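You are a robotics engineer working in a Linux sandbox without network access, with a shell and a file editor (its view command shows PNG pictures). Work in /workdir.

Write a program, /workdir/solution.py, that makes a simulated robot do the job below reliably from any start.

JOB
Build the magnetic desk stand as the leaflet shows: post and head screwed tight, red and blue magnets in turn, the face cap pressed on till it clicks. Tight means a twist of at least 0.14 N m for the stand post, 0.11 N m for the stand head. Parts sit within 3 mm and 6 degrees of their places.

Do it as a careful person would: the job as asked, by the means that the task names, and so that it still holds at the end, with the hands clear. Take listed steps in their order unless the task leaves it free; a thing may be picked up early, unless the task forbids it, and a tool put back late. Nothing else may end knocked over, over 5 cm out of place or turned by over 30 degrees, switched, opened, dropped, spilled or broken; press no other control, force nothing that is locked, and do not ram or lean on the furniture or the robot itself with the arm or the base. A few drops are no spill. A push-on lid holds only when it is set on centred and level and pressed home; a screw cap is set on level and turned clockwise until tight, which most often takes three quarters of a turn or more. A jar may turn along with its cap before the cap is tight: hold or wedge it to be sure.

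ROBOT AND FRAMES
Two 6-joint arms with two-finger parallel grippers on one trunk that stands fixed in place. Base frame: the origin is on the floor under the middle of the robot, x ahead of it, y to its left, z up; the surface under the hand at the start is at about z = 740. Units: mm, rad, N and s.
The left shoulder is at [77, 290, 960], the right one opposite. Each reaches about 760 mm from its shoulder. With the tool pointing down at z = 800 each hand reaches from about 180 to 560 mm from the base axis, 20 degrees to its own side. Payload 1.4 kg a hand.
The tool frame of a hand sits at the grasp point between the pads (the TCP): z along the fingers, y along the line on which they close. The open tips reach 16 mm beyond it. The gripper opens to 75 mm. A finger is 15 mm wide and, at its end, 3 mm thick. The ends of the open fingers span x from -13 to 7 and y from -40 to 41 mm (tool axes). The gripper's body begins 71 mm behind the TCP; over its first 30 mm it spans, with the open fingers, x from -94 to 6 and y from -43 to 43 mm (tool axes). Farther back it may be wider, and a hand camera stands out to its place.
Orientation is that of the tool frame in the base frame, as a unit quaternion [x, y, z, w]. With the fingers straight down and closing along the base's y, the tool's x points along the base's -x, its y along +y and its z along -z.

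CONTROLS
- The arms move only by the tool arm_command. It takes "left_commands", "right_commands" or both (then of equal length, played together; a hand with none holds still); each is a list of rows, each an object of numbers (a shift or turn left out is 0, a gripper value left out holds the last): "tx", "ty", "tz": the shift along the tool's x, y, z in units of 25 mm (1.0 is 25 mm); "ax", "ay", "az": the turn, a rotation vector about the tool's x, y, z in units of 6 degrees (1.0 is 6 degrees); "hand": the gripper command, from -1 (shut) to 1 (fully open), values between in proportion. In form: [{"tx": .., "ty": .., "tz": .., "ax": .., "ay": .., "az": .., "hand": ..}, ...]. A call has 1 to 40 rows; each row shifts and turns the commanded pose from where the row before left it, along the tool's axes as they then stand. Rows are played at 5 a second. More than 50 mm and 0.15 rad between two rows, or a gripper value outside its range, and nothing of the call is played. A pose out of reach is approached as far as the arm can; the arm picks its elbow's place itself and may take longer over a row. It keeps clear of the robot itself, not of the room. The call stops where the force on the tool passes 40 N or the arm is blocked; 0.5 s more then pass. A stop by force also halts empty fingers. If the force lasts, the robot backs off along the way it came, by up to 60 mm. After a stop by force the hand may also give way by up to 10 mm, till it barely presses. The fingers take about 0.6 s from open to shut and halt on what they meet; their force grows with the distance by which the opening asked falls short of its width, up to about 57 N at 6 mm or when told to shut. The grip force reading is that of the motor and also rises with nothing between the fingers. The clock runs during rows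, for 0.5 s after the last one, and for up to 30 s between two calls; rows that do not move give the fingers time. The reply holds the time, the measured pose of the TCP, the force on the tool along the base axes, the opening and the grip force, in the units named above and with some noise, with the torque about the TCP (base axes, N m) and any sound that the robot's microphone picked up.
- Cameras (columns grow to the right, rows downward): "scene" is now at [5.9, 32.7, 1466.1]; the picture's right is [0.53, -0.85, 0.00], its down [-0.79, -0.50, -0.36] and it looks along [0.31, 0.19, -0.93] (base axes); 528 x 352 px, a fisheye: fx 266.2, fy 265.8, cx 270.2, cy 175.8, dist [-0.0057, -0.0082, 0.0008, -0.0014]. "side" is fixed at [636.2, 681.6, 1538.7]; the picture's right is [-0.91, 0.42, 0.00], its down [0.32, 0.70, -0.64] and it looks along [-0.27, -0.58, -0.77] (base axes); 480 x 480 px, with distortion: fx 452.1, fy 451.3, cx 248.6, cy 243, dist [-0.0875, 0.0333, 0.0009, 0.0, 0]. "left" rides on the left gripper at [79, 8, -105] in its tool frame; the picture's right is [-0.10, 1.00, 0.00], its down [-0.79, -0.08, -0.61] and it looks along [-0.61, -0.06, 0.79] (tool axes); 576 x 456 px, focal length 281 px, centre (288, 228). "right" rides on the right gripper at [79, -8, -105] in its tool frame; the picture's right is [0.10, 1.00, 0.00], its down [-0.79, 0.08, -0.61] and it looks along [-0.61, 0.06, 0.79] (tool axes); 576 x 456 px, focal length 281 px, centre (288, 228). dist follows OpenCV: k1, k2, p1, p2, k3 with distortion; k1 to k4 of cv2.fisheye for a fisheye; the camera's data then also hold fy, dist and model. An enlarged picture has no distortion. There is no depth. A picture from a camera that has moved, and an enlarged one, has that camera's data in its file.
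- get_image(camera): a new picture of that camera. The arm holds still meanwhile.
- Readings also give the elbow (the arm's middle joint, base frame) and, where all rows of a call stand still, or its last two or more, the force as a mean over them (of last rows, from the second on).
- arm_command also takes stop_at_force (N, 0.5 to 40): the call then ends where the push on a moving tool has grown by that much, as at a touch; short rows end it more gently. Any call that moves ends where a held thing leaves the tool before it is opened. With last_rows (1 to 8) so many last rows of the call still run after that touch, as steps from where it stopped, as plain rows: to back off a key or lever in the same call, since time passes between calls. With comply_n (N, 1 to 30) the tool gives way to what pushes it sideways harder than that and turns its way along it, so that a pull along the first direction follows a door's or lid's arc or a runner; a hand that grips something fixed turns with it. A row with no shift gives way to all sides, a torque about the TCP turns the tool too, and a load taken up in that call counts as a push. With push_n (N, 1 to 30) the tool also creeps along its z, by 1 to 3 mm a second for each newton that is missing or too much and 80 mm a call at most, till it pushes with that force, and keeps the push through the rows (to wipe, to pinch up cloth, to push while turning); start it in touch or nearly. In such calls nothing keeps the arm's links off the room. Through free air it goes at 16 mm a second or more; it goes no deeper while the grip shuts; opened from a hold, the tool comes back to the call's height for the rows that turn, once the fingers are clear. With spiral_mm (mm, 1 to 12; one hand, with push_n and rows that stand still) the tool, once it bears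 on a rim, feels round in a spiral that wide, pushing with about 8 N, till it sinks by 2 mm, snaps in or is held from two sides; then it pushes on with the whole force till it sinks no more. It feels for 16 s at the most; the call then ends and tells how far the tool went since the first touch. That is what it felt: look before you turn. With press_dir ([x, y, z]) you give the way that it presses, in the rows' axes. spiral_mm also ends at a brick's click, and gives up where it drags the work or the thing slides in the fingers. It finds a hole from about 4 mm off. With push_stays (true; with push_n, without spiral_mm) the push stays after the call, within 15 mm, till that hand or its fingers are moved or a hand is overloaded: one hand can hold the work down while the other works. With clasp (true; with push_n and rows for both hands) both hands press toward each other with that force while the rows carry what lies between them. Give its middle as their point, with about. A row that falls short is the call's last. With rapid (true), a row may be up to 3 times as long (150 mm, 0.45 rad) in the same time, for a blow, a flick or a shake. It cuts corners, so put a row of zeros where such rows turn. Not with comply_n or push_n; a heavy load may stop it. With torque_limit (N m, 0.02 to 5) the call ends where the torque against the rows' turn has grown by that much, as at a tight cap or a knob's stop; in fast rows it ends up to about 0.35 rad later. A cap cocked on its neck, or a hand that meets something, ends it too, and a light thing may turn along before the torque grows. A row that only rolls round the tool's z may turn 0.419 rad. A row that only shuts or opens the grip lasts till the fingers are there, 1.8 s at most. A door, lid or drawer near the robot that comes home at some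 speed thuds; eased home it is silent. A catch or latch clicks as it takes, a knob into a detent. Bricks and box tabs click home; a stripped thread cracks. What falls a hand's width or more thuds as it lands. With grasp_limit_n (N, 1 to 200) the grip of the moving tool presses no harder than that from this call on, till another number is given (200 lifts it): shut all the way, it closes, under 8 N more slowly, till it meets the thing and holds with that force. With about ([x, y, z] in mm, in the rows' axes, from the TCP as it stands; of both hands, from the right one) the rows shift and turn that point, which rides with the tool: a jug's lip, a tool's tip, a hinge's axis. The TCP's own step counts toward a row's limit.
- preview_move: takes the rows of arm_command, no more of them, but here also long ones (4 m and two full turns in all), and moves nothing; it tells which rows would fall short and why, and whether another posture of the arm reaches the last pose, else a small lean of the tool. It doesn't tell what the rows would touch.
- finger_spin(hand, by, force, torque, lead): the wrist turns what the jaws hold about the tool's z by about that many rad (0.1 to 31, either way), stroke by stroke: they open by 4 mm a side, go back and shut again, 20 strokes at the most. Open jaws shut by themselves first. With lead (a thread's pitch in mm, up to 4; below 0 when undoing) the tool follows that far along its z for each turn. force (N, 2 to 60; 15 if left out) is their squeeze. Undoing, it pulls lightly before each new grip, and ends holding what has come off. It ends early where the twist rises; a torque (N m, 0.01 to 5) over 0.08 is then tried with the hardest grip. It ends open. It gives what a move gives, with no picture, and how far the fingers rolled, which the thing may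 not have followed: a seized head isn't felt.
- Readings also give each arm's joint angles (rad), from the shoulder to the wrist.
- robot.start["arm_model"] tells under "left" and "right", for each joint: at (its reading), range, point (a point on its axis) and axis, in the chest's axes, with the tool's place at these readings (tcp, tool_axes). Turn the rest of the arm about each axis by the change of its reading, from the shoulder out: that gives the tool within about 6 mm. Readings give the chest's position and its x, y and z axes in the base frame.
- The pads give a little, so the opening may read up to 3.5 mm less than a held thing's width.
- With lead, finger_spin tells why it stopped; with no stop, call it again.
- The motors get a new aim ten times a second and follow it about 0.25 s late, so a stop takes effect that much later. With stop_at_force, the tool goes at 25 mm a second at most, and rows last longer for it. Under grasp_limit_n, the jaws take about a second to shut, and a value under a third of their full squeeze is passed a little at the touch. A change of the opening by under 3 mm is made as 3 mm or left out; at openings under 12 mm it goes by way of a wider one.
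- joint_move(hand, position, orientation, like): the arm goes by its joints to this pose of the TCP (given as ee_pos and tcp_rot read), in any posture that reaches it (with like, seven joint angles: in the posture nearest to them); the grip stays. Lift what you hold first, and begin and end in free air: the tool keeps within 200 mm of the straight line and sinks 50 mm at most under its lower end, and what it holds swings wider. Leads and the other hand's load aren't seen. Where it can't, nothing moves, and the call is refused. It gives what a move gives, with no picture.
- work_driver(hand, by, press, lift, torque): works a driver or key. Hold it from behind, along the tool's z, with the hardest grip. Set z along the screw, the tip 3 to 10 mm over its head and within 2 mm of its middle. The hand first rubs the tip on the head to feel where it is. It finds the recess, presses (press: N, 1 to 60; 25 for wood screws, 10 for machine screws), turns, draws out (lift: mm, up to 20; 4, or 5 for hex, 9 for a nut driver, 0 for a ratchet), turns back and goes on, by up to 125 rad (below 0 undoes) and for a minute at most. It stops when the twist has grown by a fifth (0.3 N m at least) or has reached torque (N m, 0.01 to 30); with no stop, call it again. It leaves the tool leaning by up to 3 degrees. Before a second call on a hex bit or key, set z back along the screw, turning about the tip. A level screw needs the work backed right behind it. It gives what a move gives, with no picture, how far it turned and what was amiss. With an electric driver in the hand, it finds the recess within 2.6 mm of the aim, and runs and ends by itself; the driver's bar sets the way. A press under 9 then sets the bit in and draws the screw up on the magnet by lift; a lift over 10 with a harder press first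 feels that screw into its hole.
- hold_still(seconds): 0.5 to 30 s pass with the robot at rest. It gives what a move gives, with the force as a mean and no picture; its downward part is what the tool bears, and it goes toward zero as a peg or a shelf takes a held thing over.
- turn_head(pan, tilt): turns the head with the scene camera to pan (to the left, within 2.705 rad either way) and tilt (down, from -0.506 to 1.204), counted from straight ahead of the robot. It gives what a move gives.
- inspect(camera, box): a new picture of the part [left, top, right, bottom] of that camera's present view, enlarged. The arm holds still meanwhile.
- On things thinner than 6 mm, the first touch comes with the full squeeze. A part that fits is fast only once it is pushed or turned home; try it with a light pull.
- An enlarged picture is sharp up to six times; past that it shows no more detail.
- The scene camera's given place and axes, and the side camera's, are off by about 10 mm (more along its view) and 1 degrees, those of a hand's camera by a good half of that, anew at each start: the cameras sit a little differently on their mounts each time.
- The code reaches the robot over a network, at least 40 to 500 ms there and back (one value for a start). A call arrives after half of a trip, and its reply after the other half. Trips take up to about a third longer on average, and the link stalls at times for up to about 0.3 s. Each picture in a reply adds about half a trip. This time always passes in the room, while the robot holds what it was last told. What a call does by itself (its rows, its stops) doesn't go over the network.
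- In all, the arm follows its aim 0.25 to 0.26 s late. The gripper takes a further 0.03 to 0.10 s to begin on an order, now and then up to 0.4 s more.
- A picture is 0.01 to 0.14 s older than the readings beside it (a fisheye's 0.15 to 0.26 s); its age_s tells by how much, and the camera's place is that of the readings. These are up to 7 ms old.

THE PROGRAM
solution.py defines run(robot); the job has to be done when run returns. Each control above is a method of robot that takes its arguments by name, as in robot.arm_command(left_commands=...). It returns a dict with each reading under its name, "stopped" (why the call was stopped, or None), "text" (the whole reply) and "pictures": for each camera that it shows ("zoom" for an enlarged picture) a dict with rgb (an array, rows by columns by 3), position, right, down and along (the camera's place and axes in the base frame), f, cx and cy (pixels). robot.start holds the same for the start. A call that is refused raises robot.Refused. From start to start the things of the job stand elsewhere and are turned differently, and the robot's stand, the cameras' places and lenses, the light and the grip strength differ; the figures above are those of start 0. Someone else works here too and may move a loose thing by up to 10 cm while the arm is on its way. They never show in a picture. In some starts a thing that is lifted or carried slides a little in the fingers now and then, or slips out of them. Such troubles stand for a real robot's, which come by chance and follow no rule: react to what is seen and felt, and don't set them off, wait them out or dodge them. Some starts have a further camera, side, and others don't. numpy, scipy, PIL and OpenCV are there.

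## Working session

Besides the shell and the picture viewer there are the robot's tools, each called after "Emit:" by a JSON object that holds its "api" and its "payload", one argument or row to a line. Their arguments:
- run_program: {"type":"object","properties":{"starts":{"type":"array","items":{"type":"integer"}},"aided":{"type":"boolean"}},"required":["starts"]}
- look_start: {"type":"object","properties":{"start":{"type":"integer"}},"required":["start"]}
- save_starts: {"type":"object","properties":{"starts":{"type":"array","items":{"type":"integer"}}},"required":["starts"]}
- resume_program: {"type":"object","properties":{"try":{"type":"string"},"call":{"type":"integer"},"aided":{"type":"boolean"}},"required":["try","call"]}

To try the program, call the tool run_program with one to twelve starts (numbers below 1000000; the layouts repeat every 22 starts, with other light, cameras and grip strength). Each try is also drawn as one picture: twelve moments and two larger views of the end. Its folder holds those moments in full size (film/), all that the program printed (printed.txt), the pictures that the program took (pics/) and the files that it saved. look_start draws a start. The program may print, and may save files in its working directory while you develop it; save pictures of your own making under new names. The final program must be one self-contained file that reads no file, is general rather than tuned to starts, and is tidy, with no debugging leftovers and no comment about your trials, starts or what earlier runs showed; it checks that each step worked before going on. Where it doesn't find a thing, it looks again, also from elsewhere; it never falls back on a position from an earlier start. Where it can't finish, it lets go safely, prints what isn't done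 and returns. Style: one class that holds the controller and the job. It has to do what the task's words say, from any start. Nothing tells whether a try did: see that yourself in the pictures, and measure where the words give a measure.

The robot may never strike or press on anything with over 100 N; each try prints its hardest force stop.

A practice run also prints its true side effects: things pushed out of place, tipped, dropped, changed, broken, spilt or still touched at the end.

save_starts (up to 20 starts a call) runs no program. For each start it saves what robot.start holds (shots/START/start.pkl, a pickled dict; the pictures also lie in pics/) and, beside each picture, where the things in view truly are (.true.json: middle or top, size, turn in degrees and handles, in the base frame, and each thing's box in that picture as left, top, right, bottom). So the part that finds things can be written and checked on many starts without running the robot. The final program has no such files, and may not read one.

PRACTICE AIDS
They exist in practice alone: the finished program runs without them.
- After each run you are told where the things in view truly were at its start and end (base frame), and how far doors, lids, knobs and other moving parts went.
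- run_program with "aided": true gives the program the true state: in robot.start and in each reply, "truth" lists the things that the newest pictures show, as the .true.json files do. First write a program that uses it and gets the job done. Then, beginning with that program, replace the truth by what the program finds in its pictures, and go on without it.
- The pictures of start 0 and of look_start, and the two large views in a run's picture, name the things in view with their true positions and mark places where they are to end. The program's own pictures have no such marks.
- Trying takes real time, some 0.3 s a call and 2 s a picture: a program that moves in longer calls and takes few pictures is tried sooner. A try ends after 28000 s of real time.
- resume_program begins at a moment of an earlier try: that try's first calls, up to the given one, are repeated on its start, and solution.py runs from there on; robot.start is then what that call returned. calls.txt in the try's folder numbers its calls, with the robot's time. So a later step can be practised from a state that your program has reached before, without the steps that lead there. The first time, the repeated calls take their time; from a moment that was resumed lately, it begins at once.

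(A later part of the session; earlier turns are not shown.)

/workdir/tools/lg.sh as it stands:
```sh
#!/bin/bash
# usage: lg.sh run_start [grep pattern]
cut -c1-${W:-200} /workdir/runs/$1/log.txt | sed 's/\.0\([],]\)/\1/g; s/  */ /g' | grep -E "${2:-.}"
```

```bash
cd /workdir && cat tools/wr.py; python3 tools/wr.py 053_start408 817 842; python3 tools/wr.py 053_start410 910 936; python3 tools/wr.py 053_start411 836 860; grep -n "KICK\|DEAD_BAND\|^DROOP\|^STIFF\|JOINT_LOW =\|JOINT_HIGH =\|def burden" -A0 src/20_arm.py src/00_head.py; grep -n "def burden" -A8 src/20_arm.py
```

```text
import sys;sys.path.insert(0,'/workdir/tools')
from st import *
run,a,b=sys.argv[1],int(sys.argv[2]),int(sys.argv[3])
W=pickle.load(open('/workdir/runs/%s/wr.pkl'%run,'rb'));j=state(run)
import re
bad=[int(x) for x in re.findall(r'!call (\d+) arm_command stopped',open('/workdir/runs/%s/log.txt'%run).read())]
idx=[i+1 for i,l in enumerate(open('/workdir/runs/%s/calls.txt'%run)) if 'arm_command' in l and i+1 not in bad]
print(len(W),len(idx))
np.set_printoptions(precision=1,suppress=True,linewidth=200)
for n,w in zip(idx,W):
    if a<=n<=b: print(n,w[0],(w[1]-w[2])/DEG,w[2]/DEG,apply(j.tool(w[0],w[2]),TIPS),w[3])
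799 799
817 left [-0.6 -1.2  0.7 -1.4  1.2  0.8] [-12.7  23.8 140.8 -29.   12.1  -7. ] [443.  241.2 787.4] [1.9, 0.5, -1.7]
818 left [-0.6  0.8 -0.2 -0.6  1.   0.6] [-12.8  25.1 140.7 -30.9  12.3  -6.8] [446.  240.9 784.8] [-0.4, 0.1, 1.0]
820 left [-0.5  0.8 -0.2 -0.7 -0.8  0.6] [-12.9  27.4 140.7 -32.9  11.9  -6.4] [445.5 239.3 775.7] [-0.6, 0.8, 1.2]
821 left [-0.4 -0.3 -0.2  0.1  0.9  0.1] [-12.9  27.4 140.7 -33.   11.   -6.5] [445.2 236.3 775.3] [-0.7, 0.7, 0.4]
822 left [-0.4  1.  -0.2 -0.4  0.7 -0. ] [-13.   31.2 140.7 -37.5  12.2  -6.5] [448.1 239.1 764.2] [-0.8, 0.8, 2.3]
824 left [-0.4 -0.7 -0.2  1.3  0.7 -0. ] [-12.9  31.6 140.7 -38.8  11.5  -6.5] [450.5 236.8 764.6] [0.0, 0.0, -0.7]
825 left [-0.4 -0.3 -0.2 -0.1  0.1 -0. ] [-12.9  31.6 140.7 -38.7  11.4  -6.5] [450.1 236.6 764.3] [-0.7, 0.8, 0.2]
826 left [-0.4 -0.3 -0.2 -0.   0.   0. ] [-13.   31.6 140.7 -38.7  11.4  -6.5] [450.1 236.5 764.4] [-0.6, 0.0, 0.7]
827 left [-0.4 -0.3 -0.2  0.   0.   0. ] [-13.   31.6 140.7 -38.7  11.4  -6.5] [450.1 236.5 764.3] [-0.1, 0.9, 1.3]
828 left [-0.4 -0.3 -0.2 -0.  -0.  -0. ] [-13.   31.6 140.7 -38.7  11.4  -6.5] [450.1 236.5 764.4] [-0.4, 0.2, -1.0]
829 left [-0.4 -0.3 -0.2  0.   0.  -0. ] [-13.   31.6 140.7 -38.7  11.4  -6.4] [450.1 236.2 764.3] [-1.2, 0.8, 0.4]
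830 left [-0.3 -0.3 -0.2 -0.  -0.1  0. ] [-13.1  31.6 140.7 -38.7  11.5  -6.5] [449.8 235.9 764.2] [0.0, 0.3, 0.3]
831 left [-0.3 -0.3 -0.2 -0.1 -0.3  0. ] [-13.   31.7 140.7 -38.6  11.9  -6.5] [450.  237.4 764.1] [0.2, 0.6, 0.3]
832 left [-0.3 -0.3 -0.2  0.  -0.1  0. ] [-13.1  31.7 140.7 -38.6  12.   -6.5] [450.  237.6 764. ] [0.5, 0.4, 0.1]
833 left [-0.2 -0.2 -0.1 -0.1  0.1 -0. ] [-13.1  31.7 140.6 -38.5  11.9  -6.5] [450.3 236.9 764.2] [-0.8, 0.8, -0.6]
834 left [-0.2 -0.3  0.1 -0.6 -0.   0. ] [-13.1  31.6 140.2 -37.9  11.9  -6.5] [451.  236.6 764.1] [-1.0, 0.4, -0.5]
835 left [-0.1  0.5 -0.3 -1.7 -0.   0. ] [-13.1  30.9 140.3 -36.2  11.9  -6.5] [447.8 237.6 764.1] [-1.0, 0.4, -0.5]
836 left [-0.1 -0.3 -0.2  0.   0.  -0. ] [-13.1  30.9 140.3 -36.2  11.9  -6.5] [447.7 237.2 763.8] [-0.2, 0.4, -1.3]
837 left [-0.1 -0.2 -0.2 -0.  -0.   0. ] [-13.1  30.9 140.3 -36.2  11.9  -6.5] [447.7 237.4 764. ] [-0.6, 0.0, 0.2]
838 left [ 0.1 -0.8 -0.2 -1.  -0.8  0.6] [-12.9  19.1 140.3 -24.2  11.6  -6.2] [443.8 238.7 806.7] [-0.5, -0.2, -1.7]
839 left [-0.3 -0.5 -1.6  1.2  0.1 -0.2] [-12.7 -25.  135.9  23.7  11.4  -6.1] [367.3 255.4 963.8] [0.2, 1.1, -0.9]
840 left [ 0.7  1.1 -1.4  0.5 -1.4  1.2] [ 49.4  -0.  104.5  75.6   0.5  -0.6] [215.6 478.  960.5] [-1.7, -1.9, -1.7]
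866 866
910 left [-0.4 -1.4 -0.2  1.  -0.   0. ] [-2.7 51.9 71.3 71.  -0.8 -1.3] [451.  285.1 803.2] [3.2, -0.6, -0.6]
911 left [-0.9 -1.   1.2 -2.   1.1 -0.8] [ -3.9  10.8 148.2 -23.7   2.6  -2.1] [447.7 287.7 801.2] [1.7, -0.2, -1.4]
912 left [-0.9  1.2  1.  -1.9  0.9 -0.1] [ -3.9  15.6 148.3 -29.    2.9  -2. ] [451.8 288.3 785.4] [0.1, 0.1, 1.6]
914 left [-0.5  0.8  0.8 -1.3  0.5 -0.8] [ -4.3  18.7 148.5 -31.8   3.6  -2.4] [450.8 288.1 773.3] [1.2, 0.9, 2.2]
915 left [-0.5 -0.3 -0.2  0.   0.6 -0.1] [ -4.3  18.7 148.5 -31.8   3.   -2.3] [451.  286.  773.3] [-0.1, 0.4, 0.8]
916 left [-0.6  0.6 -0.3 -0.6  0.7  0. ] [ -4.3  22.8 148.5 -35.7   3.4  -2.3] [451.  287.6 758.4] [-1.4, 0.3, 2.0]
918 left [-0.6 -0.5 -0.2  0.7  0.3  0.1] [ -4.3  23.1 148.5 -36.4   3.1  -2.4] [452.9 286.5 758.9] [0.6, -0.5, 0.5]
919 left [-0.5 -0.3 -0.2  0.  -0.   0. ] [ -4.4  23.1 148.5 -36.4   3.1  -2.4] [452.9 286.3 758.8] [-0.6, 1.4, 1.2]
920 left [-0.3 -0.4 -0.2  0.1 -0.1  0. ] [ -4.5  23.2 148.5 -36.5   3.3  -2.4] [452.8 285.5 758.4] [-0.5, 0.8, 0.6]
921 left [-0.2 -0.3 -0.2  0.1 -0.1 -0. ] [ -4.7  23.2 148.5 -36.6   3.4  -2.4] [452.8 285.  758.4] [-0.7, 0.6, 1.6]
922 left [-0.3 -0.3 -0.2  0.   0.  -0. ] [ -4.6  23.2 148.5 -36.6   3.4  -2.4] [452.9 285.6 758.5] [-0.2, -0.7, 0.0]
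923 left [-0.3 -0.2 -0.2 -0.1 -0.   0. ] [ -4.6  23.1 148.5 -36.5   3.4  -2.4] [452.9 285.8 758.6] [0.3, 0.4, -0.1]
924 left [-0.2 -0.3 -0.2  0.   0.  -0. ] [ -4.6  23.1 148.5 -36.5   3.4  -2.4] [452.9 285.3 758.6] [-0.5, 0.3, 0.7]
925 left [-0.2 -0.2 -0.1 -0.3 -0.   0. ] [ -4.7  23.1 148.4 -36.2   3.4  -2.4] [453.  285.2 758.7] [-0.9, 0.9, -0.2]
926 left [-0.2  0.1 -0.2 -0.9 -0.   0. ] [ -4.7  22.7 148.3 -35.3   3.4  -2.4] [451.3 285.3 758.8] [1.0, 0.7, -1.8]
927 left [-0.2 -0.3 -0.2 -0.  -0.7 -0. ] [ -4.6  22.7 148.3 -35.3   4.1  -2.4] [451.3 287.6 758.9] [0.7, 1.1, -1.2]
928 left [-0.3 -0.2 -0.2 -0.1  0.4 -0. ] [ -4.6  22.7 148.3 -35.1   3.7  -2.4] [451.1 286.8 758.8] [0.3, 0.7, -1.9]
929 left [-0.2 -0.3 -0.2 -0.   0.2 -0.1] [ -4.6  22.7 148.3 -35.1   3.5  -2.3] [451.  286.  758.7] [0.6, 0.1, -1.7]
930 left [-0.2 -0.3 -0.2  0.   0.   0. ] [ -4.6  22.7 148.3 -35.1   3.5  -2.3] [451.  285.7 758.6] [0.8, 0.2, -1.8]
931 left [-0.3 -0.2 -0.2 -0.1  0.3  0.1] [ -4.6  22.6 148.3 -35.    3.2  -2.4] [450.9 285.3 758.8] [-0.4, 0.2, -0.9]
932 left [ 0.2 -1.  -0.2  0.3 -0.   0.4] [ -4.4  10.5 148.3 -24.4   3.2  -1.8] [450.3 286.6 804.4] [-0.1, -0.3, -1.7]
933 left [ 0.  -1.  -1.1  1.3  0.   0.1] [ -4.3 -24.  132.9  24.9   3.2  -1.9] [404.7 288.6 970.6] [0.0, -0.5, -1.0]
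934 left [-0.   0.8 -0.5 -0.1 -0.7  0.5] [ 50.2   0.3 103.7  76.3   0.1   0.3] [237.1 480.6 970.9] [-0.7, -2.4, -1.4]
856 856
836 right [-0.3 -0.7  0.9  0.7  0.9 -0.5] [ 19.1  -0.3 114.1  82.5   6.1  20.4] [ 190.3 -199.3  939.1] [1.6, 0.8, 0.8]
837 right [-0.3  0.6  0.8 -0.6  0.6  0.1] [ 19.   33.5 118.8  53.3   6.4  21.1] [ 216.1 -191.2  771.7] [-0.1, 0.3, 1.6]
839 right [-0.5  0.9  1.1 -0.8  0.7  0.9] [ 17.8  34.1 120.   51.    7.4  23.7] [ 215.6 -190.7  764.9] [0.2, -0.4, 0.9]
840 right [-0.4 -0.4 -0.1 -0.1  0.   0.1] [ 17.7  34.2 119.9  51.1   7.4  23.6] [ 215.6 -191.2  764.8] [-1.1, -0.3, 0.2]
841 right [-0.4 -0.3 -0.2 -0.5 -0.   0. ] [ 17.7  34.2 119.9  51.6   7.4  23.6] [ 213.8 -191.8  765.9] [-0.8, 1.0, -0.7]
842 right [-0.3  1.  -0.2 -0.6 -0.   0.7] [ 17.6  37.  119.9  48.8   7.4  23.8] [ 215.1 -191.6  751.1] [-1.2, -1.2, 2.8]
844 right [-0.3 -0.4 -0.1 -0.1 -0.   0.1] [ 17.6  37.1 119.7  48.9   7.4  23.7] [ 215.3 -191.6  751. ] [-0.2, -0.5, 0.1]
845 right [-0.3 -0.3 -0.2  0.   0.   0. ] [ 17.6  37.1 119.7  48.9   7.4  23.7] [ 215.3 -191.6  750.9] [0.1, 0.8, 1.1]
846 right [-0.3 -0.3 -0.1 -0.1 -0.1 -0. ] [ 17.6  37.2 119.6  49.    7.5  23.7] [ 215.3 -191.6  751. ] [-0.1, 0.2, -0.1]
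847 right [-0.3 -0.4 -0.1 -0.1 -0.   0. ] [ 17.6  37.3 119.5  49.1   7.5  23.7] [ 215.2 -191.5  751. ] [1.0, 0.4, 0.9]
848 right [-0.3 -0.4  0.  -0.3 -0.1  0. ] [ 17.6  37.5 119.3  49.4   7.6  23.7] [ 215.2 -191.3  751.2] [0.6, -1.4, 1.6]
849 right [-0.3 -0.3 -0.2 -0.  -0.1 -0.1] [ 17.5  37.5 119.3  49.4   7.6  23.8] [ 215.1 -191.3  751.2] [2.1, 0.5, 2.6]
850 right [-0.3 -0.3 -0.2  0.  -0.1  0. ] [ 17.5  37.5 119.3  49.4   7.7  23.7] [ 215.  -191.2  751.2] [1.7, -0.2, 1.9]
851 right [-0.4 -0.3 -0.3  0.  -0.  -0. ] [ 17.6  37.5 119.4  49.4   7.7  23.7] [ 214.6 -190.8  751.2] [2.7, -0.9, 1.9]
852 right [-0.3 -0.3 -0.2 -0.   0.  -0. ] [ 17.5  37.5 119.4  49.4   7.7  23.8] [ 214.8 -191.1  751.2] [1.9, -0.2, 3.6]
853 right [-0.4 -0.3 -0.2  0.  -0.   0. ] [ 17.5  37.5 119.4  49.4   7.7  23.8] [ 214.8 -191.   751.2] [2.8, 0.4, 5.0]
854 right [-0.5 -0.3 -0.3  0.1 -0.  -0. ] [ 17.6  37.5 119.4  49.3   7.8  23.8] [ 214.5 -190.7  751.2] [3.0, 0.6, 3.8]
855 right [-0.5 -0.  -0.5  0.3  0.   0. ] [ 17.6  37.2 119.7  49.    7.8  23.7] [ 214.5 -190.6  751.1] [3.8, -1.0, 5.2]
856 right [-0.1 -0.4 -0.1 -0.   0.   0. ] [ 17.6  37.3 119.6  49.    7.8  23.7] [ 214.9 -190.7  751. ] [2.2, 0.4, 6.3]
857 right [-0.1 -0.2 -0.3 -0.1  0.3  0.1] [ 17.5  37.3 119.7  49.1   7.4  23.6] [ 214.2 -192.1  751. ] [1.4, -1.9, 4.1]
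858 right [-0.3 -1.2 -1.   3.5  0.1  0.7] [ 17.3  28.2 120.5  53.8   7.4  23.7] [ 220.8 -190.8  789.2] [1.5, 1.0, -0.5]
859 right [ 0.5 -0.8 -1.   0.8 -0.3  0.9] [ 16.6 -11.5 115.8  82.3   7.7  22.8] [ 187.8 -200.7  965.2] [-0.4, -0.6, -1.4]
860 right [-0.6 -0.1 -0.7 -0.4 -0.5 -0.8] [-49.6   1.1 103.9  75.2  -0.1   0.2] [ 200.3 -485.1  962.7] [-1.3, 1.3, 0.1]
src/20_arm.py:68:def burden(a):
--
src/00_head.py:24:JOINT_LOW = np.array([-2.0, -1.0, 0.45, -1.5, -1.45, -2.03])
src/00_head.py:25:JOINT_HIGH = np.array([2.0, 1.9, 2.75, 1.5, 1.45, 2.03])
src/00_head.py:26:DEAD_BAND = np.array([0.25, 1.27, 0.97, 0.72, 0.74, 0.78]) * DEG    # how far friction keeps a joint behind its aim
src/00_head.py:27:DROOP = np.array([0, 0.27, 0.22, 0, 0, 0]) * DEG                    # how far weight pulls it past its aim
--
src/00_head.py:30:KICK = np.array([1.0, 1.9, 2.0, 1.3, 1.1, 1.3]) * DEG               # the shortest pulse of the aim that moves it
src/00_head.py:31:KICK_GAIN = np.array([0.4, 0.8, 0.8, 0.42, 0.32, 0.35])
--
src/00_head.py:37:STIFFNESS = np.array([80.0, 80.0, 80.0, 10.0, 10.0, 10.0])        # N m / rad
68:def burden(a):
69-    """By what factor the arm's own weight changes each joint's friction."""
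70-    return np.r_[1, 0.24 + abs(levers(a)[0]) / 500, 1, 1, 1, 1]
71-
72-
73-def arm_balls(hand, a, width):
74-    """Balls in the tool frame that cover the gripper, the wrist and the forearm."""
75-    T, points, axes = chain(hand, a)
76-    balls = [(*(points[4] + out * axes[4]), 36) for out in (45, 72)]
```

```bash
cd /workdir && W=230 tools/lg.sh 053_start409 | sed -n '/BUILT 8/,$p' | grep -v watch; cat tools/st.py; cat src/00_head.py
```

```text
BUILT 8 red # 765
 see v118 red 0.76 [ 372.35 -169.95 752.22] tilt 0.06
 see v119 red 0.68 [ 371.65 -169.65 752.25] tilt 0.09
PICK blue left cost 24.98 pitch 30 lean 0 at [ 373. -167. 752.] calls 9 open 10.80 grasp [ 7.43 -0. 23.99] # 779
 release blue z 146.9 [-2.5, -0.3, 1]
SITS True blue v123 stand 0.67 head 0.80 red 0.68 [-0.24 0.12 0.41 -0.02 -0.25 0. ] foot [512.04 86.65] -0.77 []
BUILT 9 blue # 796
 see v124 red 0.78 red 0.44 [470.23 -58.1 751.9 ] tilt 0.06
 see v125 red 0.72 [469.52 -58.4 751.74] tilt 0.12
PICK blue left cost 27.23 pitch 25 lean 0 at [470. -58. 752.] calls 9 open 10.60 grasp [ 6.41 -0. 23.31] # 808
 release blue z 148.0 [-1.7, 0.1, 3.8]
SITS True blue v129 stand 0.70 head 0.80 red 0.68 [ 0.05 -0.07 0.59 -0.45 0.03 -0. ] foot [514.6 94.07] -0.23 []
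BUILT 10 blue # 827
 steer miss [ 0.02 0.89 -2.28 1.31 0.46 0.73] at [0.51 0.91 0.64 0.75 0.01 0.02] # 830
 see v130 red 0.75 red 0.32 [644.9 29.27 740.11] tilt 0.10
NOFIT blue right [ 4.3 0.8 0.1 0. -0.1 0. ]
 see v131 red 0.62 [647.12 30.03 740.5 ] tilt 0.13
 see v132 red 0.63 [645.62 31.39 740.11] tilt 0.09
 see v133 red 0.62 [646.6 30.58 740.3 ] tilt 0.14
 see v134 red 0.63 [648.29 31.49 740.45] tilt 0.13
 see v135 red 0.70 [644.84 29.93 740.4 ] tilt 0.12
 steer miss [-0.01 -1.1 1.97 -1.21 0.14 0.13] at [0.52 1.26 0.66 0.48 0. 0.03] # 847
 see v136 red 0.77 [642.44 29. 739.72] tilt 0.03
 see v137 red 0.69 [646.96 29.67 740.22] tilt 0.10
NOFIT blue right [ 4.5 0.7 0.5 0. -0.1 -0. ]
CREPT 3 v 138
 see v138 red 0.60 [647.09 30.83 740.53] tilt 0.12
TROUBLE the blue cannot be taken v138 red 0.60
STOCK v140 cap(571,-210) blue(640,28) # 868
 see v141 red 0.68 red 0.39 [647.82 25.45 740.59] tilt 0.06
NOFIT blue left [ 7.1 -3.1 0.6 -0. -0.1 -0. ]
 see v142 red 0.68 [644.67 27.23 739.78] tilt 0.05
 steer miss [ 0.1 1.46 -3.47 1.83 0.13 0.01] at [0.51 1.33 0.57 0.4 0.02 0.02] # 877
 see v143 red 0.58 [648.24 31. 740.48] tilt 0.10
NOFIT blue right [ 3.6 3.8 0.7 0. -0.1 -0. ]
 see v144 red 0.72 [644.17 30.62 740.39] tilt 0.08
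 steer miss [-0.21 -1. 1.8 -1.14 0.05 -0.07] at [0.52 1.26 0.67 0.46 0. 0.03] # 883
 see v145 red 0.81 [640.21 29.46 739.77] tilt 0.03
 see v146 red 0.71 red 0.42 [644.56 28.63 739.79] tilt 0.09
NOFIT blue left [ 4.3 -0.8 0. -0. -0. -0. ]
 see v147 red 0.83 [641.75 27.33 739.71] tilt 0.04
 see v148 red 0.81 red 0.43 [644.59 24.42 740.04] tilt 0.06
NOFIT blue left [ 2.8 -2.9 0.3 -0. -0. -0. ]
 steer miss [ 0.12 -1.15 2.07 -1.7 -0.08 -0.1 ] at [-0.35 0.93 0.58 0.92 -0.43 0.46] # 900
 see v149 red 0.75 [645.27 27.73 739.79] tilt 0.08
NOFIT blue right [ 0.7 3.3 -0.2 0. -0. -0. ]
TROUBLE the blue cannot be taken v149 red 0.75
STOCK v151 cap(570,-210) blue(640,28) # 915
 steer miss [ 0.06 -0.97 1.9 -1.36 -0.04 0.06] at [-0.35 0.92 0.61 0.9 -0.43 0.46] # 916
 see v152 red 0.72 red 0.41 [644.77 25.09 740.28] tilt 0.07
NOFIT blue left [ 4.1 -3.4 0.3 -0.1 -0. -0. ]
 see v153 red 0.76 [644.18 30.83 739.83] tilt 0.10
NOFIT blue right [-0.6 5.7 -0.4 0. -0.1 0. ]
 see v154 red 0.64 [644.98 31.86 740.32] tilt 0.08
 see v155 red 0.76 [642.66 31.1 739.82] tilt 0.04
 see v156 red 0.80 red 0.37 [641.35 29.39 739.59] tilt 0.01
 see v157 red 0.80 [636.71 26.48 739.52] tilt 0.01
 steer miss [ 0.01 1.93 -0. 1.27 0.01 0.11] at [-0.54 1.32 0.59 0.54 0.48 -0.64] # 945
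PICK blue left cost 162.89 pitch 45 lean 0 at [643. 31. 740.] calls 11 open 10.30 grasp [ 9.44 0. 21.99] # 945
 release blue z 0.7 [-3.5, 0.2, 4.7]
SETDOWN left [473.75 339.1 752. ] # 954
 see v159 red 0.78 red 0.78 [481.56 336.13 751.84] tilt 0.08
 see v160 red 0.74 [481.19 335.77 751.79] tilt 0.09
PICK blue left cost 21.99 pitch 20 lean 0 at [478. 338. 752.] calls 13 open 10.80 grasp [ 5.26 0. 23.52] # 971
 wiggle 1 blue sank 2.9 of 1.8 [-1.9, 0.3, 4.7]
 release blue z 147.9 [-1.9, 2.1, 2.8]
SITS True blue v165 stand 0.67 head 0.77 red 0.69 [ 0.14 0.05 0.51 0.17 -0.13 0. ] foot [514.1 90.91] -0.46 []
BUILT 11 blue # 989
SITS True red v166 stand 0.63 head 0.81 red 0.71 [ 0.13 0.02 0.38 -0.42 0.11 0. ] foot [514.44 91.34] -0.17 []
SITS True red v167 stand 0.66 head 0.81 red 0.71 [ 0.22 0.09 0.36 -0.43 -0.15 -0. ] foot [514.44 91.34] -0.19 []
SITS True red v168 stand 0.67 head 0.81 red 0.80 [-0.36 -0.19 -0.02 -0. -0.02 -0. ] foot [514.45 91.34] -0.19 []
SITS True blue v169 stand 0.72 head 0.81 red 0.63 [ 0.37 -0.2 0.4 0.06 0.22 -0. ] foot [514.39 91.34] -0.23 []
SITS True blue v170 stand 0.74 head 0.82 red 0.74 [-0.1 -0.17 0.01 0. -0.01 0. ] foot [514.39 91.36] -0.22 []
SITS True blue v171 stand 0.76 head 0.81 red 0.93 [ 0.22 0.1 0.4 -0.11 0.21 0. ] foot [514.38 91.37] -0.22 []
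 see v172 cap 0.73 [ 573.44 -209.49 752.1 ] tilt 0.13
 see v173 cap 0.73 [ 572.74 -209.28 752.09] tilt 0.20
PICK cap right cost 16.00 pitch 40 lean 0 at [ 571. -210. 752.] calls 16 open 57.50 grasp [ 7.95 -0. 20.28] # 1018
 wiggle 2 cap sank 3.1 of 1.6 [-3.7, -1.6, 4.6]
 release cap z 149.4 [-1.8, -1, 1.6]
SITS True cap v178 stand 0.64 head 0.64 cap 0.67 [-0.1 -0.32 0.61 -0.2 -0.19 -0.01] foot [513.42 94.86] -1.86 []
strokes 5.50 left [ 25. 20.63 -69.37]
strokes -9.50 right [55. 81.02 -3.98]
 !call 1052 arm_command None ['heard: snap']
PRESSED 14 [[-0.4, 0.2, 11.3], [-1.6, 0.4, 17.3], [-3.1, 0.4, 21]] v179 stand 0.63 head 0.65
BUILT 12 cap # 1054
END 1056
lag [0.19 1.37 0.84 0.82 0.61 0.81] [0.18 1.26 0.87 1.04 0.79 0.66] kick [1. 2.79 2. 1.6 0.94 0.52 1. 2.19 2. 2.46 1.12 1.3 ]
import sys;sys.path.insert(0,'/workdir/tools')
from plan import *
def state(run,upto=0,tag='cal'):
    """job as saved after calibration, with the first steps built"""
    j=DeskStandJob.__new__(DeskStandJob);j.__dict__.update(pickle.load(open('/workdir/runs/%s/state_%s.pkl'%(run,tag),'rb')))
    j.mishaps=[];j.misses=[];j.bench=j.bench[-5::4] if len(j.bench)>4 else j.bench;j.table=getattr(j,'table',j.pallet);j.place_platform()
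    for step in STEPS[:upto]:
        g,seat=j.seat_for(step);p=min(j.loose(step.kind),key=lambda p:tilt_of(p['pose']))
        p['built']=True;p['seat']=seat;p['pose']=shifted(g['pose']@seat,-5.7*UP*(step.kind in SCREWS))
    return j
def why(j,h,T,w,solids):
    a=j.solve(h,T)
    bad=np.where((a<JOINT_LOW+.12)|(a>JOINT_HIGH-.12))[0]
    if len(bad):return 'j%d'%bad[0]
    if body_room(h,a,w)<=0:return 'B'
    if not j.within_reach(h,a,.12,w):return 'b'
    c=j.awkwardness(h,T,w,solids)
    return 'X' if c==math.inf else '%d'%c
"""Builds the magnetic desk stand with two soft arms, steered by their hand cameras."""
import collections
import contextlib
import functools
import itertools
import math

import cv2
import numpy as np
from scipy.optimize import least_squares
from scipy.spatial import ConvexHull
from scipy.spatial.transform import Rotation

Trouble = RuntimeError      # a step did not work out

DEG = math.pi / 180
UP = np.array([0.0, 0.0, 1.0])

# The arm (mm, rad). Joints: base, shoulder, elbow, wrist pitch, wrist swing, roll.
SIDE = {"left": 1, "right": -1}
UPPER_ARM, FOREARM, WRIST, TOOL = 264.0, (245.0, 60.0), 73.6, np.array([44.0, 0.0, 166.75])
ROW_UNITS = np.array([25.0] * 3 + [6 * DEG] * 3)
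ROW_GRAIN = np.array([0.1] * 3 + [0.01 * DEG] * 3)                  # to which the robot rounds each row
JOINT_LOW = np.array([-2.0, -1.0, 0.45, -1.5, -1.45, -2.03])
JOINT_HIGH = np.array([2.0, 1.9, 2.75, 1.5, 1.45, 2.03])
DEAD_BAND = np.array([0.25, 1.27, 0.97, 0.72, 0.74, 0.78]) * DEG    # how far friction keeps a joint behind its aim
DROOP = np.array([0, 0.27, 0.22, 0, 0, 0]) * DEG                    # how far weight pulls it past its aim
SCATTER = np.array([0.2, 0.4, 0.45, 0.4, 0.2, 0.25]) * DEG          # how much the place where it sticks varies
AIM_DOUBT = np.diag(np.r_[2, 2, 2, np.array([0.3] * 3 + [0.1] * 6) * DEG] ** 2)
KICK = np.array([1.0, 1.9, 2.0, 1.3, 1.1, 1.3]) * DEG               # the shortest pulse of the aim that moves it
KICK_GAIN = np.array([0.4, 0.8, 0.8, 0.42, 0.32, 0.35])
ALL_JOINTS = np.ones(6, bool)
ELBOW_STILL = np.array([1, 1, 0, 1, 1, 1], bool)
WRIST_JOINTS = np.array([0, 0, 0, 1, 1, 1], bool)
SHOULDER = np.array([0, 1, 0, 0, 0, 0], bool)
LIFTING_JOINTS = np.array([0, 1, 1, 0, 0, 0], bool)
STIFFNESS = np.array([80.0, 80.0, 80.0, 10.0, 10.0, 10.0])        # N m / rad
ARM_SPREAD = np.r_[12, 12, 7, np.array([0.8, 0.8, 2, 3, 3, 4, 3, 4, 0.7, 0.7, 0.7]) * DEG,
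                   2.5, 1.5, 2.5, np.array([0.6, 0.6, 0.6]) * DEG]

SIGHTING = (0.8, 0.8, 0.5, 0.15, 0.15, 0.2)                          # what play in the joints adds (mm, degrees)
EDGE_WEIGHT = 0.25        # worth of one edge point, in 1 / px^2

# From where a hand's camera looks at the foot to calibrate its arm: distance, swing, pitch, and how far it searches.
STANCES = ((270, 0, 5, 60), (220, 0, 15, 15), (210, 35, 25, 15), (210, -35, 25, 15), (330, 15, -5, 10),
           (180, 0, 32, 8), (190, -10, 0, 8), (200, -75, 10, 10), (200, 75, 10, 10))

# The bench (mm).
TABLE, MAT = 740.0, 752.0
PALLET = (150.0, 350.0)   # half sizes
REGION = (250, 470, 0)    # half sizes of where parts are looked for, about a point 35 mm behind the pallet's middle
ELBOW_ROOM = 87.5         # the head's radius, half the gripper's width and a margin
PEGS = ((75, 135, 0), (75, -135, 0))    # of the post and the head
PEG_LEAN = 19 * DEG                     # how far the post can tip over on its peg
STOCK = {"foot": 1, "cover": 1, "head": 1, "cap": 1, "ballast": 2, "post": 1, "ring": 1, "red": 3, "blue": 3}
DECKS = {"foot": (50, 8.2), "cover": (50, 13), "head": (29.5, 23)}   # what can carry a thing: its radius and height

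# Colours in Lab: the hues (degrees) between which each lies, and its least chroma.
COLOURS = {"mat": (160, 215, 13), "red": (5, 45, 26), "ring": (48, 95, 30), "blue": (262, 305, 20)}

# The share of a part's edges that shows it for sure from afar, and the least that will do from near by.
CLEAR_SHARE = {"foot": 0.65, "cover": 0.58, "head": 0.65, "cap": 0.62, "ballast": 0.85, "post": 0.55}
LEAST_SHARE = {**dict.fromkeys(STOCK, 0.4), "cover": 0.35, "post": 0.2}     # the post's sides mirror the mat

# How a part is held: its width, the heights over its bottom of the fingertips and of the middle of what they can
# hold, the play on each side, and the squeeze (N).
Grip = collections.namedtuple("Grip", "width height middle play squeeze")
GRIPS = {"ballast": Grip(54, 6, 7.4, 7, 40), "cover": Grip(25, 15.5, 19, 8, 40), "ring": Grip(24, 3, 5, 7, 30),
         "post": Grip(20, 45, 50, 8, 40), "head": Grip(59, 9, 16.7, 7, 40), "red": Grip(12, 6.5, 6, 5, 25),
         "blue": Grip(12, 6.5, 6, 5, 25), "cap": Grip(59, 4, 7, 7, 25)}

# The pitches (degrees) of a grip, handiest first. At full stretch, few both reach and keep the camera off the mat.
PITCHES = sorted([*range(-60, 60, 5), *np.arange(58.5, 67, 1.5)], key=lambda degrees: abs(degrees - 10))

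# What is screwed: the fingertips' height on it, its height on its guide when home, and the twist (N m) it needs.
Screw = collections.namedtuple("Screw", "height home twist")
SCREWS = {"post": Screw(45, 44.3, 0.14), "head": Screw(6, 84.3, 0.11)}
CAP_TOP = 16.0          # over the cap's rim
POCKET_HEIGHT = 148.0   # of the head's pockets over the mat, once the stand is screwed together

# The leans (degrees) from which a part that is let go rights itself.
LEANS = {"red": (0, 12, 24), "blue": (0, 12, 24), "ring": (0, 15, 30, 45), "ballast": (0, 15, 30)}
TIPS = np.array([1.5, 0, 14])   # the point between the fingertips, in the tool frame

# A way to move a part from its pose: the hand, the tool's pose on the part, where it is let go and where it then rests.
Way = collections.namedtuple("Way", "cost part pose hand hold goal rest", defaults=[None] * 5)
AWKWARD = 45

# The order of the leaflet: each part's kind, the part that guides it, and the height over that part's bottom at which
# it comes to rest. Over that rest: where it is clear of all, where it is lined up, where it meets its guide, and
# where it is past the last edge on which it could catch.
Step = collections.namedtuple("Step", "kind guide height clear hover entry inside")
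STEPS = ([Step("ballast", "foot", 3.6, 9, 10, 4.4, 2.1)] * 2 +
         [Step("cover", "foot", 9.4, 47, 41, 35, 20), Step("ring", "foot", 34.3, 22, 26, 20, 6.5),
          Step("post", "foot", 50, 6, 11, 5, 2.7), Step("head", "post", 90, 6, 11, 5, 2.7)] +
         [Step("red", "head", 19, 12, 10, 4, 2.6)] * 3 + [Step("blue", "head", 19, 12, 10, 4, 2.6)] * 3 +
         [Step("cap", "head", 21, 10, 14, 2.5, 1.0)])
```

```bash
cd /workdir && cat src/15_parts.py src/20_arm.py
```

```text
# ---------------------------------------------------------------- the parts and the gripper

def turned_shape(rims, walls, body, near=(), far=(), holes=(), lines=(), exact=False):
    """A round part: its rims (z, r), some of which show only on the near or the far side, the walls whose
    sides show (r, z0, z1), its bulk (r, z0, z1) and its holes (x, y, z, r)."""
    circles = [(0, 0, z, r, half) for half, group in ((0, rims), (1, near), (-1, far)) for z, r in group]
    return dict(circles=circles + [(*hole, 0) for hole in holes], walls=walls, lines=lines, exact=exact,
                solids=[prism(*b) for b in body])


POCKETS = [(18.12 * math.cos(a), 18.12 * math.sin(a)) for a in np.arange(6) * math.pi / 3]
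SEATS = {"ballast": [(23, 0), (-23, 0)], "red": POCKETS[::2], "blue": POCKETS[1::2]}
MAGNET = turned_shape([(12, 5.2), (11.15, 6), (0.75, 6), (0, 5.2)], [(6, 1, 11)], [(6, 0.9, 11), (5, 0, 12)])
SHAPES = {
    "foot": turned_shape([(8.2, 50), (0, 50), (18.2, 8.9), (8.2, 8.9), (54.3, 3)], [(4, 18, 52), (8.9, 8, 18)],
                         [(50, 0, 8), (8.9, 8, 18), (4, 18, 52.5)],
                         lines=rectangle(10.75, 27.75, 8.2, 23) + rectangle(10.75, 27.75, 8.2, -23), exact=True),
    "ballast": dict(lines=rectangle(9.5, 26.7, 14.9) + rectangle(9.8, 26.8, 0.4),
                    solids=[hull(corners((-9.7, -26.7, 0), (9.7, 26.7, 14.3)))]),
    "cover": turned_shape([(0, 50), (24.6, 12.5), (13, 12.5), (24.6, 5.1)], [(12.5, 13, 24)],
                          [(50, 0.2, 10), (48.8, 9, 12.6), (12.3, 12, 24.3)], near=[(13, 48.8)], far=[(12.65, 49.45)]),
    "ring": turned_shape([(10, 11.33), (9.33, 12), (0.67, 12), (9.33, 4.57)], [(12, 1, 9)], [(12, 0.7, 9.3)]),
    "post": turned_shape([(84.3, 9.8), (0, 10), (94.6, 3)], [(10, 0, 83), (4, 85, 92)],
                         [(10, 0.2, 83.8), (3.9, 83, 93.3)]),
    "head": turned_shape([(23, 26.5), (19.05, 29.5), (19.05, 26.5), (14.45, 29.5), (0, 10)], [],
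                         [(26.5, 19.3, 22.9), (29.5, 14.7, 18.8), (10, 0, 15)],
                         holes=[(x, y, 23, 6.48) for x, y in POCKETS], exact=True),
    "red": MAGNET,
    "blue": MAGNET,
    "cap": turned_shape([(0, 29.5)], [(29.5, 0, 13)], [(29.5, 0.2, 13), (26.5, 0, 15.7)],
                        near=[(12, 29.5), (14.9, 26.8)], far=[(16, 26.8), (14.7, 29.4)]),
}
POST_ENDS = {**SHAPES["post"], "walls": SHAPES["post"]["walls"][1:]}
BERTH = prism(34, 10, 36)       # kept free around the head, since a touch up there tips the stand
MAT_SHAPE = dict(lines=rectangle(PALLET[0] - 4, PALLET[1] - 4, 0), exact=True)
RIMS = [corners((s * (PALLET[0] - 6), -PALLET[1], -12), (s * (PALLET[0] + 2), PALLET[1], 0)) for s in (-1, 1)]
RIMS += [corners((-PALLET[0], s * (PALLET[1] - 6), -12), (PALLET[0], s * (PALLET[1] + 2), 0)) for s in (-1, 1)]
RIM_SOLIDS = [hull(rim * (0.98, 0.99, 1) - UP) for rim in RIMS]
PALLET_SOLIDS = [hull(corners((-PALLET[0], -PALLET[1], -12), (*PALLET, 0)))] + [prism(4, 0, 11, *p[:2]) for p in PEGS]
TABLE_EDGE = corners((-216, -500, -14), (-202, 500, -12))
TABLE_BULK = corners((-210, -900, -300), (700, 900, -12))
LEAFLET = dict(lines=[((0, -210, 3), (0, 210, 3))] + [((0, y, 3), (45, y, 65)) for y in (-210, 210)])
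LEAFLET_BULK = np.array([(x, y, z) for y in (-215, 215) for x, z in ((-4, 0), (-4, 5), (185, 270), (250, 0))], float)


def finger_point(width, side, x, z, depth=1.0):
    """A point of a finger in the tool frame; depth runs from its pad (0) to its back (1)."""
    thickness = 2.9 + 0.178 * (16 - z) + 0.25 * min(max(-14 - z, 0), 35)
    return x, side * (width / 2 + depth * thickness), z


def finger_back(z):
    return -4 - 0.886 * (16 - z)


def finger_shape(width):
    """The edges of both fingertips that the hand's camera sees against the mat."""
    lines = []
    for side in (-1, 1):
        ends = (((7, 15.3, 1), (7, -12, 1)), ((7, 16.25, 0.27), (7, 16.25, 0.9)), ((7, 16, 0), (-4, 16, 0)),
                ((-4, 16, 0), (finger_back(0), 0, 0)))
        lines += [[finger_point(width, side, *end) for end in pair] for pair in ends]
    return dict(lines=lines, exact=True)


def finger_solids(width):
    return [hull([finger_point(width - 0.6, side, x, z, depth) for z in zs for x in (7.3, finger_back(z) - 0.3)
                  for depth in (0, 1.2)]) for side in (-1, 1) for zs in ((16.5, -14), (-14, -71))]


@functools.lru_cache(maxsize=None)
def gripper_balls(width):
    """Balls (x, y, z, r) in the tool frame that cover the fingers, the gripper's body and its camera."""
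    balls = []
    for z, step, r in [(z, 3, 0) for z in (16, 13, 10, 7, 4)] + [(z, 7, 1) for z in (0, -6, -12, -20)] + \
                      [(z, 14, 4) for z in (-32, -45, -58)]:
        for x in np.linspace(7, finger_back(z), int((7 - finger_back(z)) / step) + 2):
            balls += [(*finger_point(width, side, x, z, depth), r) for side in (-1, 1) for depth in (0, 1)]
    balls += [(*p, 12) for p in lattice((45, 36, 18), 18 - 1e-6) + (-42, 0, -99)]
    balls += [(-97, y, -72, 12) for y in (-30, -10, 10, 30)]
    stalk = (84, -110, 24), (55, -116, 16), (28, -120, 16), (0, -124, 16)
    balls += [(x, y, z, r) for x, z, r in stalk for y in (-8, 8)]
    balls += [(-TOOL[0], 0, z, 33) for z in (-120, -145, -170, -195)]
    return np.array(balls)


@functools.lru_cache(maxsize=None)
def part_balls(kind):
    points, _ = outline(SHAPES[kind], np.array([500.0, 0, 0]), 8)
    return np.c_[points, np.zeros(len(points))]


def moved_balls(T, balls):
    return np.c_[apply(T, balls[:, :3]), balls[:, 3]]


def gaps(balls, solids):
    """The least room between some balls and each of some convex solids; above 30 mm it is only an estimate."""
    points = np.ascontiguousarray(balls[:, :3].T)
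    low, high = (balls[:, :3] - balls[:, 3:]).min(0), (balls[:, :3] + balls[:, 3:]).max(0)
    rough = [(s[:, :3] @ (low + high) / 2 - np.abs(s[:, :3]) @ (high - low) / 2 - s[:, 3]).max() for s in solids]
    return np.array([far if far > 30 else ((s[:, :3] @ points - s[:, 3:]).max(0) - balls[:, 3]).min()
                     for s, far in zip(solids, rough)])


def clearance(balls, solids):
    return gaps(balls, solids).min(initial=1e3)


def part_points(kind, T):
    return apply(T, part_balls(kind)[:, :3])


def span_of(kind):
    return part_balls(kind)[:, :2].max()


def grip_pose(kind, yaw, pitch, height=None):
    """Where the tool holds a part, in the part's axes."""
    R, height = tool_axes(yaw, pitch), GRIPS[kind].height if height is None else height
    lowest = min((R @ (x, 0, 16))[2] for x in (-4, 7))
    x, y, _ = R @ (1.5 + 3.5 * pitch, 0, 16)
    ahead = (GRIPS[kind].middle - height - 2) * math.tan(pitch - 20 * DEG) if kind == "head" else 0
    return frame(rot_z(yaw) @ (ahead, 0, height - lowest) - (x, y, 0), R)


def gape(kind, pose):
    """How wide the fingers open to come straight down around a part; a leaning post needs more."""
    return 72 if kind == "post" and 7 * DEG < tilt_of(pose) < 60 * DEG else GRIPS[kind].width + 2 * GRIPS[kind].play


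def tipped(kind, pose, yaw, lean):
    """A part standing at pose, tipped over its lower edge about the line on which a grip at yaw closes."""
    edge = rot_z(yaw) @ (np.sign(lean) * part_balls(kind)[:, 0].max(), 0, 0)
    return pose @ turned(np.eye(4), rot_z(yaw) @ rot_y(lean) @ rot_z(-yaw), edge)


def namings(kind, pose):
    """A part that looks the same upside down has two poses. Returns those that are not head down."""
    poses = [pose]
    if kind in ("ballast", "ring", "red", "blue"):
        poses.append(turned(pose, rot_exp(pose[:3, 1] * math.pi), middle_of(kind, pose)))
    return [T for T in poses if T[2, 2] > -0.5]


def like(kind, pose, old):
    """Of the poses that describe the same lie of a part, the one nearest to old."""
    pose = max(namings(kind, pose) or [pose], key=lambda T: T[:3, 2] @ old[:3, 2])
    period = {"ballast": math.pi, "head": math.pi / 3}.get(kind, 1e-6)
    turn = heading((pose[:3, :3].T @ rot_between(old[:3, 2], pose[:3, 2]) @ old[:3, :3])[:, 0])
    return pose @ frame(R=rot_z(turn - wrap(turn, period)))

# ---------------------------------------------------------------- the arm

PLATFORM = hull(corners((-165, -480, 0), (162, 480, 860)))      # taken down to the floor: a hand would hook under it
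BODY = [hull(corners((-300, -700, 0), (172, 700, 865))), prism(80, 0, 1005, 51, 300), prism(80, 0, 1005, 51, -300)]


def arm_base(hand):
    return np.array([60.0, 300.0 * SIDE[hand], 960.0])


def chain(hand, a):
    """The tool pose and the six joint axes (points, directions) at joint angles a."""
    base = arm_base(hand)
    R0 = rot_z(a[0])
    shoulder = base + 20 * R0[:, 0]
    elbow = shoulder + R0 @ rot_y(a[1]) @ (0, 0, UPPER_ARM)
    wrist = elbow + R0 @ rot_y(a[1] + a[2]) @ (-FOREARM[1], 0, FOREARM[0])
    R3 = R0 @ rot_y(a[1] + a[2] + a[3])
    knuckle = wrist + WRIST * R3[:, 2]
    R = R3 @ rot_x(-a[4]) @ rot_z(a[5])
    points = np.array([base, shoulder, elbow, wrist, knuckle, knuckle])
    axes = np.array([R0[:, 2], R0[:, 1], R0[:, 1], R0[:, 1], -R3[:, 0], R[:, 2]])
    return frame(knuckle + R @ TOOL, R), points, axes


def forward(hand, a):
    return chain(hand, a)[0]


def jacobian(hand, a, point=None):
    """How a point on the tool shifts (mm) and the tool turns (rad) with each joint."""
    T, points, axes = chain(hand, a)
    return np.r_[np.cross(axes, (T[:3, 3] if point is None else point) - points).T, axes.T]


def backward(hand, T):
    """The joint angles for tool pose T; where the arm is too short, they stretch it."""
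    R = T[:3, :3]
    w = T[:3, 3] - R @ TOOL - arm_base(hand)
    a0 = heading(w)
    local = rot_z(-a0) @ R
    a4 = math.asin(np.clip(local[1, 2], -1, 1))
    pitch = math.atan2(local[0, 2], local[2, 2]) % (2 * math.pi)
    a5 = heading((rot_y(pitch) @ rot_x(-a4)).T @ local[:, 0])
    out = math.hypot(w[0], w[1]) - 20 - WRIST * math.sin(pitch)
    up = w[2] - WRIST * math.cos(pitch)
    fore = math.hypot(*FOREARM)
    c = (out * out + up * up - UPPER_ARM ** 2 - fore ** 2) / (2 * UPPER_ARM * fore)
    c = min(max(c, -1.0), 1.0)
    bend = math.acos(c)
    a1 = math.atan2(out, up) - math.atan2(fore * math.sin(bend), UPPER_ARM + fore * c)
    a2 = bend + math.atan2(FOREARM[1], FOREARM[0])
    return np.array([a0, a1, a2, pitch - a1 - a2, a4, a5])


def levers(a):
    """How far out the wrist is from the shoulder, the elbow and the wrist's pitch joint."""
    forearm = FOREARM[0] * math.sin(a[1] + a[2]) - FOREARM[1] * math.cos(a[1] + a[2])
    return np.cumsum([WRIST * math.sin(a[1] + a[2] + a[3]), forearm, UPPER_ARM * math.sin(a[1])])[::-1]


def sag(a, x):
    """How far the arm's own weight bends each joint beyond its reading."""
    return np.r_[0, x[11:14] * levers(a) / 500, 0, 0]


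def burden(a):
    """By what factor the arm's own weight changes each joint's friction."""
    return np.r_[1, 0.24 + abs(levers(a)[0]) / 500, 1, 1, 1, 1]


def arm_balls(hand, a, width):
    """Balls in the tool frame that cover the gripper, the wrist and the forearm."""
    T, points, axes = chain(hand, a)
    balls = [(*(points[4] + out * axes[4]), 36) for out in (45, 72)]
    balls += [(*p, 42) for p in np.linspace(points[3], points[2], 6)]
    return np.r_[gripper_balls(round(width)), moved_balls(inverse(T), np.array(balls))]


def body_room(hand, a, width):
    """The room between the gripper and the robot's own body, of which the robot keeps it clear."""
    return clearance(moved_balls(forward(hand, a), gripper_balls(round(width))), BODY)


def true_pose(hand, a, x):
    """The tool pose at read angles a, given the arm's errors x: base, joint zeros, sag and hand."""
    T = forward(hand, a + x[5:11] + sag(a, x))
    return nudged(shifted(turned(T, rot_exp((x[3], x[4], 0)), arm_base(hand)), x[:3]), x[14:20])


def tool_axes(yaw, pitch):
    """The tool with its pads closing level, facing along yaw, its tips leaning forward by pitch."""
    return rot_z(yaw) @ np.diag([-1.0, 1.0, -1.0]) @ rot_y(-pitch)
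```

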